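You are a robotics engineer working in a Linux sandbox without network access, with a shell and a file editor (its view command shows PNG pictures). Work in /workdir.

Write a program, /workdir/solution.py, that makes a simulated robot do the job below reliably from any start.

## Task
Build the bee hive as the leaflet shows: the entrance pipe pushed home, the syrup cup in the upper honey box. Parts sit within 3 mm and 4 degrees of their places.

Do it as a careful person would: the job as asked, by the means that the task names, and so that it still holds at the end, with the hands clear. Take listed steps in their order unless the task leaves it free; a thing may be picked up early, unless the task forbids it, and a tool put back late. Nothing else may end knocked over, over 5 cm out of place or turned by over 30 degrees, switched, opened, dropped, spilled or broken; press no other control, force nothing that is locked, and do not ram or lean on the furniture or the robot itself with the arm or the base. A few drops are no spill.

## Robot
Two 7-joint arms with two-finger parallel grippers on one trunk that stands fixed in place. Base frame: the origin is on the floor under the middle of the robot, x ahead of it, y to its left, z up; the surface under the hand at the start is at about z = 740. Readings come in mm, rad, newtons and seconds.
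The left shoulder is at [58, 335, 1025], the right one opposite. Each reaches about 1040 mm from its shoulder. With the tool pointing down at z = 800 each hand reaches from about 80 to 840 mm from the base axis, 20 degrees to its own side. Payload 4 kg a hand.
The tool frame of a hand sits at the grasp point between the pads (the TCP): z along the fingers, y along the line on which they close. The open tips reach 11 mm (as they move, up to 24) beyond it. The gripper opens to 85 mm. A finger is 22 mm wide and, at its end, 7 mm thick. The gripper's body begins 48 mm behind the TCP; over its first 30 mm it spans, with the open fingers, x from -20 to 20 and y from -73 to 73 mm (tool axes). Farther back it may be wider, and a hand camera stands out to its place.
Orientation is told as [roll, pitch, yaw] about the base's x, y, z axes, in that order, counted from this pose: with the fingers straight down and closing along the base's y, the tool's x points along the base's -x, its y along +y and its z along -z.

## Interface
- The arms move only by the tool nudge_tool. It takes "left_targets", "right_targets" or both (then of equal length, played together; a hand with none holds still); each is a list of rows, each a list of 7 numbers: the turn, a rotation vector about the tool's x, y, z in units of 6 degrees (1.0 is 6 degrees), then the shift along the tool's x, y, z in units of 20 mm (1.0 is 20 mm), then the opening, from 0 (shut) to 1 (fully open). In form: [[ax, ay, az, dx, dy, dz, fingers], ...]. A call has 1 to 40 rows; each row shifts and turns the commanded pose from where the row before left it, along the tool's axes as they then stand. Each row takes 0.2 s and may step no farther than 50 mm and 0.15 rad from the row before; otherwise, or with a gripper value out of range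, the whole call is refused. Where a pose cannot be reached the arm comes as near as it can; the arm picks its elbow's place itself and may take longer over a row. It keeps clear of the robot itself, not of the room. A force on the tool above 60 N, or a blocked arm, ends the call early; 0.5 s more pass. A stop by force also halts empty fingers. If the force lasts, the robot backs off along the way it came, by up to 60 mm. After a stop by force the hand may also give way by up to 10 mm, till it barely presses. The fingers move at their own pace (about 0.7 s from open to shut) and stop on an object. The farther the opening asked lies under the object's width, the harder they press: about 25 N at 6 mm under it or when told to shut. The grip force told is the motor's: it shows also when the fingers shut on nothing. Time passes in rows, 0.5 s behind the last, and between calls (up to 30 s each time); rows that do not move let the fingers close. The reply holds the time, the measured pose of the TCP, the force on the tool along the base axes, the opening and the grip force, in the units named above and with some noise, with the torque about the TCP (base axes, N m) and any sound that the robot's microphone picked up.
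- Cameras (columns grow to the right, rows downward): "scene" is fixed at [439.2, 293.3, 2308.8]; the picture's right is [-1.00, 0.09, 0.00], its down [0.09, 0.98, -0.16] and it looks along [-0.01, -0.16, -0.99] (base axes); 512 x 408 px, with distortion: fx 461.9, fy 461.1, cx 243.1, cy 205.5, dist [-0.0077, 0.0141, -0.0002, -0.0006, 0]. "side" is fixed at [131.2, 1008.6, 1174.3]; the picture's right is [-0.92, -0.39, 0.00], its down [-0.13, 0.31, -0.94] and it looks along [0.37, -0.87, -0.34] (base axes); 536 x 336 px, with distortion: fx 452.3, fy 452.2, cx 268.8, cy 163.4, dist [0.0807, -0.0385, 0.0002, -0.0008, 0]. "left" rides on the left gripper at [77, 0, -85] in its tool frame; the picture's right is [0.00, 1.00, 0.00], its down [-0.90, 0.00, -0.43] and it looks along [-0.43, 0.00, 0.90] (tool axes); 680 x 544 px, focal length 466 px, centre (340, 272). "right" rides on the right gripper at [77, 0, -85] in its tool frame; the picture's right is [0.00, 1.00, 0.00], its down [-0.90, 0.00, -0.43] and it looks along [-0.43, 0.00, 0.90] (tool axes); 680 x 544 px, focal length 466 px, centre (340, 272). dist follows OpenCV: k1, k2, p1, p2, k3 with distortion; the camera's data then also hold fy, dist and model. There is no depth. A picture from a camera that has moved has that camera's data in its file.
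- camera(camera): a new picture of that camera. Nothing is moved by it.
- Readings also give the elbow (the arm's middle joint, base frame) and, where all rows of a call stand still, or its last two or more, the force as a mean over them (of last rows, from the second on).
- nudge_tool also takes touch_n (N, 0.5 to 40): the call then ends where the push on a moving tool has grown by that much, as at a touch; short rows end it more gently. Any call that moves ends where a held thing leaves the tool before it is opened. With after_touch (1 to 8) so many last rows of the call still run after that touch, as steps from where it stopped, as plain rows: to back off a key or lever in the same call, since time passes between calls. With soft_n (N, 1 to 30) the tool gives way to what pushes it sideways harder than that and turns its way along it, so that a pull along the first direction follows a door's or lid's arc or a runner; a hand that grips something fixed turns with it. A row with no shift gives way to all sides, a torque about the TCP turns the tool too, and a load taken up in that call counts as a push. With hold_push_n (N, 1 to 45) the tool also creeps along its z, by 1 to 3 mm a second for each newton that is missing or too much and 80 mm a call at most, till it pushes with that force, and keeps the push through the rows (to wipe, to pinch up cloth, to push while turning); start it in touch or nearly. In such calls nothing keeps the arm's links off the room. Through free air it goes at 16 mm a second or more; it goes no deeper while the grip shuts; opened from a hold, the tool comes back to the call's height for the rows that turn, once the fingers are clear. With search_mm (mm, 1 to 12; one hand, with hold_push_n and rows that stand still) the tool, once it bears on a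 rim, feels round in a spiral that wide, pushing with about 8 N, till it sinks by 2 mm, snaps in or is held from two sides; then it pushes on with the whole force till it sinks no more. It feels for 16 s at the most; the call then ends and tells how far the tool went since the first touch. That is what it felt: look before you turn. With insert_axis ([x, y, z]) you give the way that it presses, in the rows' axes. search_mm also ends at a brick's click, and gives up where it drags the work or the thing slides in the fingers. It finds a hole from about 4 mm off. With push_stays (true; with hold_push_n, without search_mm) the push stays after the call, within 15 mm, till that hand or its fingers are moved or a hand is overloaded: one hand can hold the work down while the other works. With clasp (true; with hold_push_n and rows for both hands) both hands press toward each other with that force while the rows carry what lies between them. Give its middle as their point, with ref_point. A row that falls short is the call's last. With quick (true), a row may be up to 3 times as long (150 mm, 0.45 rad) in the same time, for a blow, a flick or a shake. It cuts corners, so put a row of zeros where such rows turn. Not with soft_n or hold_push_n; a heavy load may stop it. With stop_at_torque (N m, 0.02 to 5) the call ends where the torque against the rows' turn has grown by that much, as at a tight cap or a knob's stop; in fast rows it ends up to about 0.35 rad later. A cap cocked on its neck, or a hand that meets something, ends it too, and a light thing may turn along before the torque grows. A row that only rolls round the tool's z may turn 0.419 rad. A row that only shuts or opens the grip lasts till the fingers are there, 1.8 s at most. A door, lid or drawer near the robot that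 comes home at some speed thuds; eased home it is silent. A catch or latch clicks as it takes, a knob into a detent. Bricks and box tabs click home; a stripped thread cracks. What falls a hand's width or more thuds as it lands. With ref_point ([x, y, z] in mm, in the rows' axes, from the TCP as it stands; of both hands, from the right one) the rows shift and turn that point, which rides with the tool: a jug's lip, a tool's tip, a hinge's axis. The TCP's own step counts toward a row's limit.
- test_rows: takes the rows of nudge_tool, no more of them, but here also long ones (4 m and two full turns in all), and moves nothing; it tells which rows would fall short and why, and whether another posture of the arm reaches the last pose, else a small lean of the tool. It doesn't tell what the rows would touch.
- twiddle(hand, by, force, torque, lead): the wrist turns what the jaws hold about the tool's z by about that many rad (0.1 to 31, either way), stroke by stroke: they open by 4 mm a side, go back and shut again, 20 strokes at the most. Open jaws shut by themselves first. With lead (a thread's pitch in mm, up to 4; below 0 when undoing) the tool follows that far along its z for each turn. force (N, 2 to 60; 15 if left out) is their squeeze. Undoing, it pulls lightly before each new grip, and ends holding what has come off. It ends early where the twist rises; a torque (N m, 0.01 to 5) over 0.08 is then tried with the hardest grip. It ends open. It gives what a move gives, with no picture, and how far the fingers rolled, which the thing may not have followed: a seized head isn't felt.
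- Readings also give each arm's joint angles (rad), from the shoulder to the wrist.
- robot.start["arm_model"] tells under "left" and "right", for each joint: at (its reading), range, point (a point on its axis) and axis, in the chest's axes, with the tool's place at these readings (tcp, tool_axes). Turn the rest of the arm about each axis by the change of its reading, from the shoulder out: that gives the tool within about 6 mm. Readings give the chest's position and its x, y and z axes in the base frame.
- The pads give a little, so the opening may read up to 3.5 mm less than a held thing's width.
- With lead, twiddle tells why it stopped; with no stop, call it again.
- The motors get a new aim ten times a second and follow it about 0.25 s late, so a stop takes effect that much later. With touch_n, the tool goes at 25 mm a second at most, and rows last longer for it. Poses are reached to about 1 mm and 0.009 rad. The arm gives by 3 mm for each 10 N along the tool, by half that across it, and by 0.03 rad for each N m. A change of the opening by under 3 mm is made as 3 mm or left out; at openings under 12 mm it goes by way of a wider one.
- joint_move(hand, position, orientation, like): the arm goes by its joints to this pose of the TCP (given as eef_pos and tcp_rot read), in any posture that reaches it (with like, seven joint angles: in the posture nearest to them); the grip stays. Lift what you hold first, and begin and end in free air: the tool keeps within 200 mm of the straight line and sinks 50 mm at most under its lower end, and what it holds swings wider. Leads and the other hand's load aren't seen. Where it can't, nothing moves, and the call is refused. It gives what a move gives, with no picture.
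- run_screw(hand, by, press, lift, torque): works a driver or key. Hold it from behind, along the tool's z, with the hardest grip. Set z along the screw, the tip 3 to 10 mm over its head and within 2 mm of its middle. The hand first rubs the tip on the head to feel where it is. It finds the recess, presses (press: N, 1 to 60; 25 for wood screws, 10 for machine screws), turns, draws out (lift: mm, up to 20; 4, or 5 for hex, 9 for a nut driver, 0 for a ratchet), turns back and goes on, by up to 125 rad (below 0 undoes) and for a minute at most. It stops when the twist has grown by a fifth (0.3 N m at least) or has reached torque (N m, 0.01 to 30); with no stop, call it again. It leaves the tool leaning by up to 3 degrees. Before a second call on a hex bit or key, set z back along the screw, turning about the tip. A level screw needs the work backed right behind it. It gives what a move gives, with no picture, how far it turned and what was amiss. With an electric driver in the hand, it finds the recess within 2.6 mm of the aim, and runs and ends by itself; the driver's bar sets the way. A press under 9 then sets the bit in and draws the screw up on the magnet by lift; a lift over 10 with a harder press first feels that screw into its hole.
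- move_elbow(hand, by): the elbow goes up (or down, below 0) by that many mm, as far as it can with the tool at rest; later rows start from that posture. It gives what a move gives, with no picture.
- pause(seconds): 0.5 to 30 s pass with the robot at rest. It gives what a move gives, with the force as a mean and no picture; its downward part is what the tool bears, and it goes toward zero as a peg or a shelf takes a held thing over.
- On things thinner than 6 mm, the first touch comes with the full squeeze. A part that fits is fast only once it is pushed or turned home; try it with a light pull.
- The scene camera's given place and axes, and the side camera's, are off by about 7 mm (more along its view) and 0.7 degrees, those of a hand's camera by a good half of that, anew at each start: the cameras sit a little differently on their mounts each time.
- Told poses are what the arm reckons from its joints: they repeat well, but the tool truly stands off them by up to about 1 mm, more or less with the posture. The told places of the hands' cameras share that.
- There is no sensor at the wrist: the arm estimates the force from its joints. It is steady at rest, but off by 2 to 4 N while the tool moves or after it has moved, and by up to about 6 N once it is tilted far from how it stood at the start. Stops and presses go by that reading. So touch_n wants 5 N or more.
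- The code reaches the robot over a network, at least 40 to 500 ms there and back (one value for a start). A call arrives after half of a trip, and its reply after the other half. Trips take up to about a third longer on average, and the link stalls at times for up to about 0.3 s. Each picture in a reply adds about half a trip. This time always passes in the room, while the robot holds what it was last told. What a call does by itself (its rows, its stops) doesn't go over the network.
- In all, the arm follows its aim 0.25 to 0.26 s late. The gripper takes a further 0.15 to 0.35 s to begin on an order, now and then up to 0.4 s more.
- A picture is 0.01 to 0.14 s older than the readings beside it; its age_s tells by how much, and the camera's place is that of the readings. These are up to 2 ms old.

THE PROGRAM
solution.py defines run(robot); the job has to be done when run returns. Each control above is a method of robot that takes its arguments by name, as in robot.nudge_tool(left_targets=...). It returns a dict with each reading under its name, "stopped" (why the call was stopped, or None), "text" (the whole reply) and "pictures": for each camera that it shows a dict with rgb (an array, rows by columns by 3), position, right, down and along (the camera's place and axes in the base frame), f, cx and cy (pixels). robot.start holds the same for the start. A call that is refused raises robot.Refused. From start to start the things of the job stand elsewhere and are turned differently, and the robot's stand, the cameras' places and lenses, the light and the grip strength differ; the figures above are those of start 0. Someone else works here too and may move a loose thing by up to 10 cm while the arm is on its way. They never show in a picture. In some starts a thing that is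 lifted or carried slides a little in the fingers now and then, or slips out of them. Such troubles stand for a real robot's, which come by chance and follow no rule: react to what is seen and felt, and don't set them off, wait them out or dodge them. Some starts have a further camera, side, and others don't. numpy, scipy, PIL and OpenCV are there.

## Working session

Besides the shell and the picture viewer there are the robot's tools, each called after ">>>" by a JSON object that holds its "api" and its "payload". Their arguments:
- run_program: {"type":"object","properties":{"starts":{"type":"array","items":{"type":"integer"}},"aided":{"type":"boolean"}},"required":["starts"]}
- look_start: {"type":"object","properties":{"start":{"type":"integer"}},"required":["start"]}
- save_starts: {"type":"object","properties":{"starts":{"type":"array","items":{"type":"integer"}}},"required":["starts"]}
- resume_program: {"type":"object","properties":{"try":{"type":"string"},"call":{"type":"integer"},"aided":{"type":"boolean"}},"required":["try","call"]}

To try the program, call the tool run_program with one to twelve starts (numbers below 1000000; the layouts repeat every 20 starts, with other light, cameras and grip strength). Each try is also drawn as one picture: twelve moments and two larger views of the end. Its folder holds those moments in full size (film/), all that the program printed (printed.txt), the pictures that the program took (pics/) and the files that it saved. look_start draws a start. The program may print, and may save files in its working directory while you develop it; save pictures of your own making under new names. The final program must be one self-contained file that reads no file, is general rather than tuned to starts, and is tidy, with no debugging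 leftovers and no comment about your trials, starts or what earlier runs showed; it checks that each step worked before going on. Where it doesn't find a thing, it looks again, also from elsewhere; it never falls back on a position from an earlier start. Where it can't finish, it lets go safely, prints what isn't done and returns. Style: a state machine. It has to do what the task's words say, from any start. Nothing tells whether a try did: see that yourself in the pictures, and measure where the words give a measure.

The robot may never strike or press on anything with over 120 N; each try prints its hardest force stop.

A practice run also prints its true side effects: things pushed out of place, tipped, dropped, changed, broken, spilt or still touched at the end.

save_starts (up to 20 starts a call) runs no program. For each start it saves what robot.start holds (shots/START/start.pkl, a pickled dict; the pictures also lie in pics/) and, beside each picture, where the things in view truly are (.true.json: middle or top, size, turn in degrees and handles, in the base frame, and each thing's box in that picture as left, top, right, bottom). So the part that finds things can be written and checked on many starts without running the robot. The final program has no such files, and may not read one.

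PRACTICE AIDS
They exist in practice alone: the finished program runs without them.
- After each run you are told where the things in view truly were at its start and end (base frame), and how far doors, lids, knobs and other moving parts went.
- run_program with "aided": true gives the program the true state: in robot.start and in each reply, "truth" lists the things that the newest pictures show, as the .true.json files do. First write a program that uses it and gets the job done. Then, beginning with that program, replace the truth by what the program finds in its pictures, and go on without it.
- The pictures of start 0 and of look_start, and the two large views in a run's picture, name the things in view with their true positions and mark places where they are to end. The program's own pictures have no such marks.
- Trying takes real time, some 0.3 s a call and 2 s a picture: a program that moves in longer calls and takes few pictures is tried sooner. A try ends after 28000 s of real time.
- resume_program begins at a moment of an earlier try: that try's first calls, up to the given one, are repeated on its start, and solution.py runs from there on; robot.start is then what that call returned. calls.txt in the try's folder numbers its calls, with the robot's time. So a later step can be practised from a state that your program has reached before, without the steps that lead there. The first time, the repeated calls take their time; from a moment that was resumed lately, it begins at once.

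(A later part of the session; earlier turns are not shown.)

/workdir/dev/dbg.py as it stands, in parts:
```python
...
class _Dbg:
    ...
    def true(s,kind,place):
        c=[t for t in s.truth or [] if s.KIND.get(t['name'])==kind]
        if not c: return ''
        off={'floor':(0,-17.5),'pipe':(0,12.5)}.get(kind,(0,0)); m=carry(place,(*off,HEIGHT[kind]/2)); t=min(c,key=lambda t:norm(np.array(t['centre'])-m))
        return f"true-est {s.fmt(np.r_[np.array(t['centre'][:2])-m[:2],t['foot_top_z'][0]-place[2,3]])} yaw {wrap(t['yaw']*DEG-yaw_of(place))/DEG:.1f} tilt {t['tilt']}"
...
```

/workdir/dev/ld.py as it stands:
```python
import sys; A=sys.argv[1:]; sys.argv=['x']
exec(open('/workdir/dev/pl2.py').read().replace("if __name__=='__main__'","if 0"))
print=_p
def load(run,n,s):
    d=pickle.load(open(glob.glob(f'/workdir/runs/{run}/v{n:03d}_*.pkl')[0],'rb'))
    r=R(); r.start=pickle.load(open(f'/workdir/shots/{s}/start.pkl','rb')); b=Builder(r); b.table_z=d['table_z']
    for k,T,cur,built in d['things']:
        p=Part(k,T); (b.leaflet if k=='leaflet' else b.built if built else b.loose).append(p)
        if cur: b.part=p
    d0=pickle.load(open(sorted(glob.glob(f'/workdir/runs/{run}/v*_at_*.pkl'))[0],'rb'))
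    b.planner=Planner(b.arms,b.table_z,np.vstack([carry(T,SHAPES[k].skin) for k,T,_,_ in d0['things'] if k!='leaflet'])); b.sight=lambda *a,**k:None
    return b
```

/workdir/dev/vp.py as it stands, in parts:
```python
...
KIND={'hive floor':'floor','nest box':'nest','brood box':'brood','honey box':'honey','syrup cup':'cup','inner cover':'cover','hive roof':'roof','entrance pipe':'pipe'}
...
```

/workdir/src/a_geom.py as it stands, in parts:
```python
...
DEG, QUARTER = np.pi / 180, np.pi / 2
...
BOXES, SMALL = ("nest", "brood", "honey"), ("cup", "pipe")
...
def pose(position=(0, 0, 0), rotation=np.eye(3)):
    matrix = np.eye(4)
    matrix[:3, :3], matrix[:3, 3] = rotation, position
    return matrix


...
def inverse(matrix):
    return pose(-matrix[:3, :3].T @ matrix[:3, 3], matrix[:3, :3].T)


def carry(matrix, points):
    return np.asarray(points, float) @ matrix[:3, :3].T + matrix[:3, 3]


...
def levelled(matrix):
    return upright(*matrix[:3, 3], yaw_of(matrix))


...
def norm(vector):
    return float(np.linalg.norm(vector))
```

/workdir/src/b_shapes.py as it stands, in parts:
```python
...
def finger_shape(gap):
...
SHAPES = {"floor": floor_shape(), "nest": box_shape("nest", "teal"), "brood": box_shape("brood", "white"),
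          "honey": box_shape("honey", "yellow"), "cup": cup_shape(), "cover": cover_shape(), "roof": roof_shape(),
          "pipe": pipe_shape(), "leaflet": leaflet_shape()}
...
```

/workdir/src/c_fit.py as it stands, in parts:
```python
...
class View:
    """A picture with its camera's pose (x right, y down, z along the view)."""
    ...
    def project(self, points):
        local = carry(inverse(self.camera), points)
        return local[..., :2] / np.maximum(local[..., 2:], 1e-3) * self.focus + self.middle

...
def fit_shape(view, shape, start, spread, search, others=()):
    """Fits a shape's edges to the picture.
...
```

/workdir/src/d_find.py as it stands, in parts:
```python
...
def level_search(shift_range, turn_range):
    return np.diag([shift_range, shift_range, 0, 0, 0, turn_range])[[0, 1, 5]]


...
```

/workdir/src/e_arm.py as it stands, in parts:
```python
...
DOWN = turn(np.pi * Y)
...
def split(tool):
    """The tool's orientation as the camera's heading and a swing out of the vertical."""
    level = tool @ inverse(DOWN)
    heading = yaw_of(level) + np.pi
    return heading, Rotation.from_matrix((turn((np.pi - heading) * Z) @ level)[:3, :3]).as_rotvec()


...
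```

>>> {"api": "run_program", "payload": {"starts": [7,2], "aided": true}}

```text
start 7: the program ran to its end; ended at 248 s after 128 calls; force stops 0; side effects: none; picture: runs/045_start7/film.png
truly, at the start (base frame, mm): hive floor middle [508.0, 141.0, 757.0], turned -85.0 degrees; nest box middle [384.0, 323.0, 771.0], turned 171.0 degrees; brood box middle [589.0, -59.0, 766.0], turned -121.0 degrees; honey box middle [411.0, -52.0, 762.0], turned -178.0 degrees; honey box middle [575.0, 324.0, 762.0], turned -69.0 degrees; syrup cup middle [432.0, 475.0, 752.0], turned -115.0 degrees; inner cover middle [650.0, 591.0, 750.0], turned 63.0 degrees; hive roof middle [581.0, -305.0, 772.0], turned -162.0 degrees; entrance pipe middle [410.0, -250.0, 752.0], turned -13.0 degrees
truly, at the end (base frame, mm): hive floor middle [508.0, 141.0, 757.0], turned -85.0 degrees; nest box middle [384.0, 323.0, 771.0], turned 171.0 degrees; brood box middle [589.0, -59.0, 766.0], turned -121.0 degrees; honey box middle [411.0, -52.0, 762.0], turned -178.0 degrees; honey box middle [526.0, 143.0, 784.0], turned -84.0 degrees; syrup cup middle [527.0, 143.0, 778.0], turned 119.0 degrees; inner cover middle [650.0, 591.0, 750.0], turned 63.0 degrees; hive roof middle [581.0, -305.0, 772.0], turned -162.0 degrees; entrance pipe middle [410.0, -250.0, 752.0], turned -13.0 degrees
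Not done: the entrance pipe is not quite home.

start 2: the program ran to its end; ended at 260 s after 129 calls; force stops 0; side effects: none; picture: runs/045_start2/film.png
truly, at the start (base frame, mm): hive floor middle [431.0, -11.0, 757.0], turned -81.0 degrees; nest box middle [401.0, 165.0, 771.0], turned -173.0 degrees; brood box middle [556.0, -206.0, 766.0], turned -14.0 degrees; honey box middle [389.0, -228.0, 762.0], turned -84.0 degrees; honey box middle [579.0, 221.0, 762.0], turned -170.0 degrees; syrup cup middle [283.0, 194.0, 752.0], turned 29.0 degrees; inner cover middle [539.0, 396.0, 750.0], turned -153.0 degrees; hive roof middle [547.0, -446.0, 772.0], turned 90.0 degrees; entrance pipe middle [373.0, -372.0, 752.0], turned 72.0 degrees; hive leaflet middle [804.0, 7.0, 873.0], turned -92.0 degrees
truly, at the end (base frame, mm): hive floor middle [431.0, -11.0, 757.0], turned -81.0 degrees; nest box middle [401.0, 165.0, 771.0], turned -173.0 degrees; brood box middle [556.0, -206.0, 766.0], turned -14.0 degrees; honey box middle [448.0, -8.0, 784.0], turned -81.0 degrees; honey box middle [579.0, 221.0, 762.0], turned -170.0 degrees; syrup cup middle [449.0, -9.0, 778.0], turned 89.0 degrees; inner cover middle [539.0, 396.0, 750.0], turned -153.0 degrees; hive roof middle [547.0, -446.0, 772.0], turned 90.0 degrees; entrance pipe middle [373.0, -372.0, 752.0], turned 72.0 degrees
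Not done: the entrance pipe is not quite home.
```

```bash
cd /workdir && for r in runs/044_* runs/045_*; do echo "-- $r"; awk '/hem side/{f=1} /== brace|== set_down/{if(f)exit} f' $r/log.txt | grep "search\|dragged\|pressed\|Setback\|out of reach\|limit" | tail -n +3 | cut -c1-130; done
```

```text
-- runs/044_start12
    search pipe [(array([633., 117., 741.]), np.float64(0.99))]
    pressed [ 0.7  1.5 -1.8] [-0.7  1.2  6.6]
    dragged [-71.   2.   0.] [-69.1   2.7  -1.6] [3.5 0.1 4. ]
    search pipe [(array([562., 118., 741.]), np.float64(0.87))]
    search pipe [(array([562., 117., 741.]), np.float64(1.02))]
    pressed [-0.3  0.1 -0.6] [-0.6  1.5  5.5]
    dragged [ 59. -12.   0.] [ 59.8 -11.2  -0.8] [-1.1  1.5  5.2]
    search pipe [(array([622., 106., 740.]), np.float64(1.07))]
    search pipe [(array([621., 107., 742.]), np.float64(1.33))]
-- runs/044_start2
    search pipe [(array([594.,  41., 741.]), np.float64(0.87))]
    pressed [ 0.6 -1.4 -0.1] [-1.7  1.   6. ]
    dragged [-70. -11.   0.] [-68.4 -13.3  -0. ] [3.6 0.2 5.1]
    search pipe [(array([523.,  29., 740.]), np.float64(0.72))]
    search pipe [(array([523.,  29., 741.]), np.float64(0.86))]
    pressed [-0.3 -0.3  0.8] [0.2 0.4 6.2]
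    dragged [59. 12.  0.] [58.6  9.1  0.8] [-3.1 -1.6  5.3]
    search pipe [(array([583.,  38., 740.]), np.float64(0.93))]
    search pipe [(array([584.,  37., 741.]), np.float64(1.15))]
-- runs/044_start7
    search pipe [(array([675., 166., 743.]), np.float64(1.07))]
    pressed [ 0.8 -1.9 -1.2] [-1.3  1.4  4.3]
    dragged [-71.  -7.   0.] [-69.2  -8.9  -1.2] [1.6 0.7 2.5]
    search pipe [(array([604., 159., 741.]), np.float64(0.85))]
    search pipe [(array([603., 159., 744.]), np.float64(0.72))]
    pressed [-0.3 -0.1 -0.7] [-1.5  0.4  4.5]
    dragged [ 67. -44.   0.] [ 68.2 -44.4  -0.4] [-2.2  1.9  3.6]
    search pipe [(array([672., 115., 741.]), np.float64(1.34))]
    search pipe [(array([672., 115., 742.]), np.float64(1.1))]
-- runs/045_start2
    search cup [(array([592.,  42., 740.]), np.float64(1.25))]
    pressed [ 3.7 -1.5 -0.4] [-0.1  0.   5.4]
    dragged [-65. -10.   0.] [-58.5 -10.5  -0.5] [1.6 1.  4.8]
    search cup [(array([532.,  32., 741.]), np.float64(1.14))]
    search cup [(array([532.,  32., 741.]), np.float64(1.16))]
-- runs/045_start7
    search cup [(array([498., 291., 741.]), np.float64(1.57))]
    pressed [ 1.1  0.1 -1.5] [-1.6  2.   6.5]
    dragged [  6. -66.   0.] [  8.4 -65.3  -1.4] [-1.7  2.   2.7]
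    search cup [(array([506., 226., 742.]), np.float64(1.5))]
    search cup [(array([506., 226., 742.]), np.float64(1.63))]
```

```bash
cd /workdir && grep -v '^\s*$' runs/038_start3456/log.txt | grep "== inspect\|fit nest\|fit brood\|fit honey\|fit cover\|fit floor\|fit roof\|inhand\|aligned\|left \|verify \[\|built" | grep -v "pipe\|STOP\|pic \|cup" | sed 's/sup [0-9.]* //; s/tilt 0//; s/(.hive ., /(F/; s/.[a-z ]\{5\}., //g' | cut -c1-260 | tail -75
```

```text
    plan honey left 0.46 False [0. 0. 0.] False
    fit honey [-1.1 -0.1 -1.3 0.1 -0.3 0.0] p 0.78 n 249 true-est [1.8 0.5 -0.1] yaw -0.1 
    inhand honey [0.5 -0.5 0.2 -0.1 0.2 -0.0] n 151 true-est [1.1 0.3 -0.4] yaw -0.1 
    inhand honey [-0.0 -0.4 -1.0 -0.0 0.0 -0.0] n 146 true-est [0.8 -0.6 -1.8] yaw -0.0 
    fit honey [0.3 0.2 1.2 -0.0 -0.0 0.1] p 0.80 n 338 true-est [0.5 -0.9 -1.1] yaw -0.1 
== inspect honey t=343.9 call=184 cpu=35
    fit brood [-0.2 0.7 0.9 0.0 -0.0 0.0] p 0.84 n 384 true-est [0.4 -1.6 0.3] yaw -0.4 
    fit honey [0.1 -0.9 -0.5 0.0 0.0 -0.0] p 0.81 n 292 true-est [0.4 0.0 -0.6] yaw -0.1 
    fit honey [0.1 -0.3 -0.2 0.1 0.0 0.1] p 0.81 n 184 true-est [0.3 0.4 -0.4] yaw -0.2 
    inhand honey [-0.5 -0.4 1.9 -0.1 -0.6 0.0] n 120 true-est [0.9 0.1 1.2] yaw -0.2 
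    inhand honey [0.2 -0.5 -1.6 0.1 -0.3 -0.1] n 118 true-est [1.5 -1.0 -0.9] yaw -0.6 
    fit brood [0.0 0.0 0.0 0.0 0.0 0.0] p 0.00 n 0 true-est [0.4 -1.5 0.3] yaw -0.4 
    aligned [0.2 -0.1 7.1 -0.1 -0.2 -0.3] bias [0.3 1.4 0.5 -0.0 0.2 0.1]
    left 0.5 F [ 1. -0.  2.] aside [-0.2 -1.2]
    verify [1.1 0.1 0.4 -0.3 0.2 0.0] 0.85 292 true-est [1.1 -1.4 0.1] yaw -0.4 
    fit honey [1.1 0.1 0.4 -0.3 0.2 0.0] p 0.85 n 292 true-est [1.1 -1.4 0.1] yaw -0.4 
    built [(F[728, -51, 757], -85, 0), ([746, -48, 793], -86, 0), ([746, -48, 838], -86, 0), ([747, -49, 874], -86, 0), ([682, -52, 785], -86, 4)]
    fit nest [-0.3 -1.2 -1.0 0.2 0.0 -0.5] p 0.93 n 82 true-est [1.2 -0.7 0.3] yaw -0.2 
    verify [-0.5 -1.0 0.3 4.0 -0.1 -0.0] 0.86 84 true-est [1.6 -0.5 -0.7] yaw -0.1 tilt 4
    built [(F[728, -51, 757], -85, 0), ([746, -48, 793], -86, 0), ([746, -48, 838], -86, 0), ([747, -49, 874], -86, 0), ([682, -52, 785], -86, 4)]
== inspect honey t=394.1 call=216 cpu=36
    fit honey [0.9 1.4 1.1 0.0 0.0 0.4] p 0.83 n 292 true-est [0.9 -0.8 0.0] yaw -0.4 
    fit honey [0.4 0.0 1.1 0.1 -0.0 0.1] p 0.84 n 292 true-est [0.5 -0.8 -1.0] yaw 0.1 
    fit honey [-0.2 -0.5 -0.4 0.0 0.1 -0.0] p 0.81 n 185 true-est [0.9 -0.5 -0.6] yaw 0.1 
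    inhand honey [0.4 -0.6 0.8 0.1 -2.2 -0.2] n 121 true-est [1.0 -0.1 0.1] yaw 0.3 
    inhand honey [-0.8 -0.0 -0.5 0.0 1.6 0.1] n 119 true-est [0.8 -1.2 -1.8] yaw -0.6 tilt 2
    fit honey [0.0 0.0 0.0 0.0 0.0 0.0] p 0.00 n 0 true-est [0.9 -0.8 0.0] yaw -0.4 
    aligned [-0.2 -0.2 7.7 -0.0 0.1 0.1] bias [0.2 1.1 0.4 0.1 0.2 0.1]
    left 0.6 F [0. 1. 2.] aside [-0.4 -0.1]
    verify [-0.5 0.3 0.5 -0.0 0.1 -0.1] 0.84 294 true-est [0.6 -1.4 -0.2] yaw -0.2 
    fit honey [-0.5 0.3 0.5 -0.0 0.1 -0.1] p 0.84 n 294 true-est [0.6 -1.3 -0.2] yaw -0.2 
    built [(F[728, -51, 757], -85, 0), ([746, -48, 793], -86, 0), ([746, -48, 838], -86, 0), ([747, -49, 906], -86, 0), ([747, -49, 874], -86, 0), ([682, -52, 785], -86, 4)]
    fit nest [-0.9 -1.3 -0.8 0.2 0.0 -0.4] p 0.94 n 82 true-est [1.1 -0.7 0.1] yaw -0.2 
    verify [-0.5 -1.1 0.4 4.2 -0.3 -0.1] 0.89 84 true-est [1.6 -0.4 -1.1] yaw -0.0 tilt 4
    built [(F[728, -51, 757], -85, 0), ([746, -48, 793], -86, 0), ([746, -48, 838], -86, 0), ([747, -49, 906], -86, 0), ([747, -49, 874], -86, 0), ([682, -52, 785], -86, 4)]
    fit honey [1.1 1.4 0.8 0.0 -0.0 0.4] p 0.83 n 292 true-est [0.6 -1.1 -0.2] yaw -0.2 
    fit honey [-0.3 -0.5 -0.4 0.0 -0.0 0.1] p 0.77 n 201 true-est [1.1 -1.4 0.2] yaw -0.3 
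    aligned [-0.1 0.7 9.6 -0.2 -0.1 0.0] bias [-1.9 1.1 -0.9 0.1 0.4 0.1]
    left 1.0 F [0. 0. 3.] aside [-0.7 -0.6]
    fit honey [0.1 0.0 -0.1 0.0 0.1 -0.1] p 0.75 n 247 true-est [1.1 -1.2 0.3] yaw -0.3 
    verify [-0.1 0.5 0.9 0.0 -0.1 -0.1] 0.95 66 true-est [1.1 -0.7 0.2] yaw -24.7 
    built [(F[728, -51, 757], -85, 0), ([746, -48, 793], -86, 0), ([746, -48, 838], -86, 0), ([747, -49, 906], -86, 0), ([747, -49, 874], -86, 0), ([747, -48, 900], -43, 0), ([682, -52, 785], -86, 4)]
    plan cover left 0.77 True [-0. 30. -0.] False
== inspect cover t=478.0 call=272 cpu=40
    fit honey [-0.2 0.8 -0.2 -0.0 0.0 -0.2] p 0.79 n 281 true-est [0.3 -1.5 0.4] yaw -0.1 
    fit cover [0.5 0.5 0.6 0.0 0.0 -0.0] p 0.94 n 170 true-est [0.5 0.7 -0.5] yaw -0.4 
    plan cover left 0.77 True [-0. 30. -0.] False
    fit cover [-0.2 0.3 0.0 -0.0 0.0 -0.0] p 0.92 n 119 true-est [0.1 0.7 -0.5] yaw -0.4 
    inhand cover [-0.1 -0.1 0.4 0.0 0.2 0.3] n 101 true-est [0.0 0.3 0.0] yaw -0.3 
    inhand cover [0.1 -0.2 -0.1 0.3 0.2 0.1] n 101 true-est [0.9 0.5 0.0] yaw -0.2 
    fit honey [0.0 0.0 0.0 0.0 0.0 0.0] p 0.00 n 0 true-est [0.3 -1.5 0.4] yaw -0.1 
    aligned [0.6 -0.1 7.6 -0.2 -0.3 0.0] bias [-0.1 -1.1 2.7 0.2 -0.2 0.3]
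    left 0.1 F [-1. -1.  6.] aside [-0.7 -0.3]
    verify [0.1 -0.6 0.6 0.0 0.1 0.1] 0.9 166 true-est [0.9 -0.3 0.2] yaw -0.2 
    fit cover [0.1 -0.6 0.6 0.0 0.1 0.1] p 0.90 n 166 true-est [0.9 -0.3 0.2] yaw -0.2 
    built [(F[728, -51, 757], -85, 0), ([746, -48, 793], -86, 0), ([746, -48, 838], -86, 0), ([747, -48, 906], -86, 0), ([747, -49, 874], -86, 0), ([747, -48, 900], -43, 0), ([747, -48, 926], -86, 0), ([682, -52, 785], -86, 4)]
    fit nest [-0.8 -1.7 -0.4 0.2 0.0 -0.3] p 0.94 n 82 true-est [1.1 -0.6 0.3] yaw -0.1 
    verify [-0.5 -1.1 0.3 4.0 -0.1 -0.1] 0.88 84 true-est [1.6 -0.4 -0.8] yaw -0.0 tilt 4
    built [(F[728, -51, 757], -85, 0), ([746, -48, 793], -86, 0), ([746, -48, 838], -86, 0), ([747, -48, 906], -86, 0), ([747, -49, 874], -86, 0), ([747, -48, 900], -43, 0), ([747, -48, 926], -86, 0), ([682, -52, 785], -86, 4)]
== inspect roof t=538.6 call=305 cpu=42
    fit cover [-0.3 1.8 0.3 0.1 0.0 0.5] p 0.85 n 163 true-est [0.8 -1.4 0.3] yaw -0.4 
    fit roof [-0.5 -0.3 0.1 -0.0 -0.0 0.0] p 0.89 n 243 true-est [-0.5 -1.9 -0.0] yaw -0.4 
    fit roof [-0.4 0.6 0.0 0.0 -0.0 -0.1] p 0.88 n 163 true-est [-1.0 -1.5 -0.0] yaw -0.3 
    inhand roof [-0.2 -0.7 0.0 0.0 0.2 0.1] n 138 true-est [-0.4 -1.3 -0.3] yaw -0.3 
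    inhand roof [0.2 -0.1 -0.2 0.1 0.1 -0.1] n 138 true-est [1.1 -1.0 -0.9] yaw 0.4 
    fit cover [0.0 0.0 0.0 0.0 0.0 0.0] p 0.00 n 0 true-est [0.8 -1.4 0.3] yaw -0.4 
    aligned [0.1 0.2 6.6 -0.1 -0.1 0.1] bias [-0.7 2.1 -1.0 -0.0 0.4 0.3]
    left 1.6 F [2. 1. 3.] aside [-0.1 -0.5]
    verify [0.1 1.0 0.8 -0.0 -0.0 -0.1] 0.87 245 true-est [0.8 -1.4 0.4] yaw -0.3 
    fit roof [0.1 1.0 0.8 -0.0 -0.0 -0.1] p 0.87 n 245 true-est [0.8 -1.4 0.4] yaw -0.3 
    built [(F[728, -51, 757], -85, 0), ([746, -48, 793], -86, 0), ([746, -48, 838], -86, 0), ([747, -48, 906], -86, 0), ([747, -49, 874], -86, 0), ([747, -48, 900], -43, 0), ([747, -48, 926], -86, 0), ([748, -48, 952], -86, 0), ([682, -52, 785], -86, 4)]
    fit nest [0.1 -1.7 -0.3 0.2 0.0 -0.5] p 0.94 n 82 true-est [1.0 -0.9 0.3] yaw -0.2 
    verify [-0.5 -1.2 0.5 4.2 -0.2 0.1] 0.88 84 true-est [1.5 -0.7 -0.9] yaw -0.3 tilt 4
    built [(F[728, -51, 757], -85, 0), ([746, -48, 793], -86, 0), ([746, -48, 838], -86, 0), ([747, -48, 906], -86, 0), ([747, -49, 874], -86, 0), ([747, -48, 900], -43, 0), ([747, -48, 926], -86, 0), ([748, -48, 952], -86, 0), ([682, -52, 785], -86, 4)]
    PRINT The hive is built.
```

```bash
cd /workdir && cat dev/vv.py | head -30; ls -d runs/0{2[5-9],3[018]}_* | tr '\n' ' '; cat > dev/plumb.py <<'E'
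exec(open('/workdir/dev/ld.py').read())
def mkview(d):
    pic=dict(d['pic']); pic['rgb']=cv2.imdecode(np.frombuffer(pic['rgb'],np.uint8),cv2.IMREAD_UNCHANGED); rd=d['read']; h=d['hand']
    tool=pose(rd[h+'_eef_pos'],Rotation.from_euler('xyz',rd[h+'_tcp_rot']).as_matrix())@DOWN
    v=View(pic,h,hiders=[(finger_shape(int(np.clip(round(rd[h+'_finger_gap']),0,85))),tool)],table_tint=d['tint']); v.camera=d['camera']; return v
if __name__=='__main__':
  rows=[]
  for run in sorted(sum([glob.glob('/workdir/runs/'+a) for a in A],[])):
    for f in sorted(glob.glob(run+'/v*_at_*.pkl')):
        kind=f.split('_')[-1][:-4]
        if kind in SMALL: continue
        d=pickle.load(open(f,'rb')); th=d['things']; F=[T for k,T,c,b in th if k=='floor'][0]
        stack=[(k,T) for k,T,c,b in th if k not in SMALL and k not in('floor','leaflet') and norm((T-F)[:2,3])<8]
        if not stack or not d['truth']: continue
        k,T=max(stack,key=lambda x:x[1][2,3]); v=mkview(d)
        if k!=kind or norm(v.project(T[:3,3])-(340,190))>120: continue
        tf=[t for t in d['truth'] if t['name']=='hive floor']; tt=[t for t in d['truth'] if KIND.get(t['name'])==k and abs(t['foot_top_z'][0]-T[2,3])<6]
        if not tf or not tt: continue
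        y=tf[0]['yaw']*DEG; true=np.array(tt[0]['centre'][:2])-(np.array(tf[0]['centre'][:2])+17.6*np.array([-np.sin(y),np.cos(y)]))
        ot=[(SHAPES[q],P) for q,P,c,b in th]
        a=fit_shape(v,SHAPES[k],T,np.array([5,5,1.5,.003,.003,.1]),level_search(5,.03),[o for o in ot if o[1] is not T])
        ch=levelled(a.place)@inverse(T); ot2=[(s,ch@P) for s,P in ot if P is not F]
        g=fit_shape(v,SHAPES['floor'],ch@F,np.array([3,3,.05,3e-4,3e-4,.02]),level_search(3,DEG),ot2)
        R2=F[:2,:2]; meas=(a.place-g.place)[:2,3]; chain=(T-F)[:2,3]; cam=carry(inverse(F),v.camera[:3,3])
        rows.append((run[-9:],f[-18:-4],k,*(true@R2),*(chain@R2),*(meas@R2),g.support,g.count,*np.sqrt(np.diag(g.information)[:2]),*cam,d['hand']))
  pickle.dump(rows,open('/tmp/plumb.pkl','wb')); print(len(rows))
E
OMP_NUM_THREADS=1 python3 dev/plumb.py '031_*' '038_*' '030_*' '029_*' '028_*' '027_*'
```

```text
exec(open('/workdir/dev/vp.py').read())
import os
def loadv(f):
    p=pickle.load(open(f,'rb')); pic=dict(p['pic']); pic['rgb']=cv2.imdecode(np.frombuffer(pic['rgb'],np.uint8),1)
    v=View(pic,p['hand'],table_tint=p['tint']); v.camera=p['camera']; v.rgb=pic['rgb']; v.p=p; v.file=f
    v.tool=tool_of(p['read'],p['hand'])
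    v.hiders=[(finger_shape(int(np.clip(round(p['read'][h+'_finger_gap']),0,85))),tool_of(p['read'],h)) for h in HANDS]
    v.things=[]
    for k,T,cur,built in p['things']:
        if cur and p['held'] is not None and 'held' in f: T=v.tool@p['held']
        v.things.append((k,T,cur,built))
    return v
def vfile(run,n): return glob.glob(f'/workdir/runs/{run}/v{n:03d}_*.pkl')[0]
def mont(ims,cols,out):
    h=max(i.shape[0] for i in ims); w=max(i.shape[1] for i in ims)
    ims=[cv2.copyMakeBorder(i,0,h-i.shape[0],0,w-i.shape[1],0) for i in ims]
    while len(ims)%cols: ims.append(ims[0]*0)
    cv2.imwrite(out,np.vstack([np.hstack(ims[r:r+cols]) for r in range(0,len(ims),cols)]))
if __name__=='__main__' and len(sys.argv)>2 and sys.argv[0].endswith('vv.py'):
    ims=[]; run=sys.argv[1]
    over=not any(a=='raw' for a in sys.argv)
    for a in sys.argv[2:]:
        if a=='raw': continue
        if ':' in a: run,a=a.split(':')
        v=loadv(vfile(run,int(a))); B=[(SHAPES[k],T) for k,T,_,_ in v.things]
        im=draw(v,[(s,T,[b for b in B if b[1] is not T]) for s,T in B] if over else [],s=1,gain=1.3)
        cv2.putText(im,run[4:]+' '+os.path.basename(v.file)[:-4],(5,18),0,0.6,(0,255,0),1); ims.append(im)
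    mont(ims,min(len(ims),2 if len(ims)<=4 else 3),'/tmp/m.png')
runs/025_start20 runs/025_start21 runs/025_start22 runs/025_start23 runs/025_start24 runs/025_start27 runs/025_start34 runs/025_start35 runs/025_start36 runs/025_start37 runs/025_start38 runs/025_start39 runs/026_start23 runs/026_start45 runs/026_start46 runs/026_start48 runs/026_start49 runs/026_start50 runs/026_start51 runs/026_start52 runs/026_start53 runs/026_start54 runs/026_start56 runs/026_start58 runs/027_start60 runs/027_start61 runs/027_start63 runs/027_start65 runs/027_start67 runs/027_start68 runs/027_start69 runs/027_start71 runs/027_start73 runs/027_start74 runs/027_start76 runs/027_start78 runs/028_start0 runs/028_start10 runs/028_start13 runs/028_start16 runs/028_start5 runs/028_start8 runs/029_start60 runs/029_start62 runs/029_start64 runs/029_start66 runs/029_start70 runs/029_start72 runs/029_start75 runs/029_start77 runs/029_start79 runs/029_start81 runs/029_start91 runs/029_start96 runs/030_start0 runs/030_start10 runs/030_start12 runs/030_start15 runs/030_start19 runs/030_start2 runs/030_start6 runs/030_start7 runs/031_start80 runs/031_start82 runs/031_start83 runs/031_start84 runs/031_start85 runs/031_start86 runs/031_start87 runs/031_start88 runs/031_start89 runs/031_start90 runs/031_start92 runs/031_start93 runs/038_start107 runs/038_start109 runs/038_start110 runs/038_start112 runs/038_start3456 runs/038_start9043 669
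```

```bash
cd /workdir && ls && wc -l src/*.py && cat dev/plumb.py && ls -d */ | head -80
```

```text
build.py
dev
pics
runs
shots
solution.py
src
start0
   114 src/a_geom.py
   240 src/b_shapes.py
   189 src/c_fit.py
   266 src/d_find.py
   220 src/e_arm.py
   270 src/f_plan.py
   764 src/g_build.py
  2063 total
exec(open('/workdir/dev/ld.py').read())
def mkview(d):
    pic=dict(d['pic']); pic['rgb']=cv2.imdecode(np.frombuffer(pic['rgb'],np.uint8),cv2.IMREAD_UNCHANGED); rd=d['read']; h=d['hand']
    tool=pose(rd[h+'_eef_pos'],Rotation.from_euler('xyz',rd[h+'_tcp_rot']).as_matrix())@DOWN
    v=View(pic,h,hiders=[(finger_shape(int(np.clip(round(rd[h+'_finger_gap']),0,85))),tool)],table_tint=d['tint']); v.camera=d['camera']; return v
if __name__=='__main__':
  rows=[]
  for run in sorted(sum([glob.glob('/workdir/runs/'+a) for a in A],[])):
    for f in sorted(glob.glob(run+'/v*_at_*.pkl')):
        kind=f.split('_')[-1][:-4]
        if kind in SMALL: continue
        d=pickle.load(open(f,'rb')); th=d['things']; F=[T for k,T,c,b in th if k=='floor'][0]
        stack=[(k,T) for k,T,c,b in th if k not in SMALL and k not in('floor','leaflet') and norm((T-F)[:2,3])<8]
        if not stack or not d['truth']: continue
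        k,T=max(stack,key=lambda x:x[1][2,3]); v=mkview(d)
        if k!=kind or norm(v.project(T[:3,3])-(340,190))>120: continue
        tf=[t for t in d['truth'] if t['name']=='hive floor']; tt=[t for t in d['truth'] if KIND.get(t['name'])==k and abs(t['foot_top_z'][0]-T[2,3])<6]
        if not tf or not tt: continue
        y=tf[0]['yaw']*DEG; true=np.array(tt[0]['centre'][:2])-(np.array(tf[0]['centre'][:2])+17.6*np.array([-np.sin(y),np.cos(y)]))
        ot=[(SHAPES[q],P) for q,P,c,b in th]
        a=fit_shape(v,SHAPES[k],T,np.array([5,5,1.5,.003,.003,.1]),level_search(5,.03),[o for o in ot if o[1] is not T])
        ch=levelled(a.place)@inverse(T); ot2=[(s,ch@P) for s,P in ot if P is not F]
        g=fit_shape(v,SHAPES['floor'],ch@F,np.array([3,3,.05,3e-4,3e-4,.02]),level_search(3,DEG),ot2)
        R2=F[:2,:2]; meas=(a.place-g.place)[:2,3]; chain=(T-F)[:2,3]; cam=carry(inverse(F),v.camera[:3,3])
        rows.append((run[-9:],f[-18:-4],k,*(true@R2),*(chain@R2),*(meas@R2),g.support,g.count,*np.sqrt(np.diag(g.information)[:2]),*cam,d['hand']))
  pickle.dump(rows,open('/tmp/plumb.pkl','wb')); print(len(rows))
dev/
pics/
runs/
shots/
src/
start0/
```

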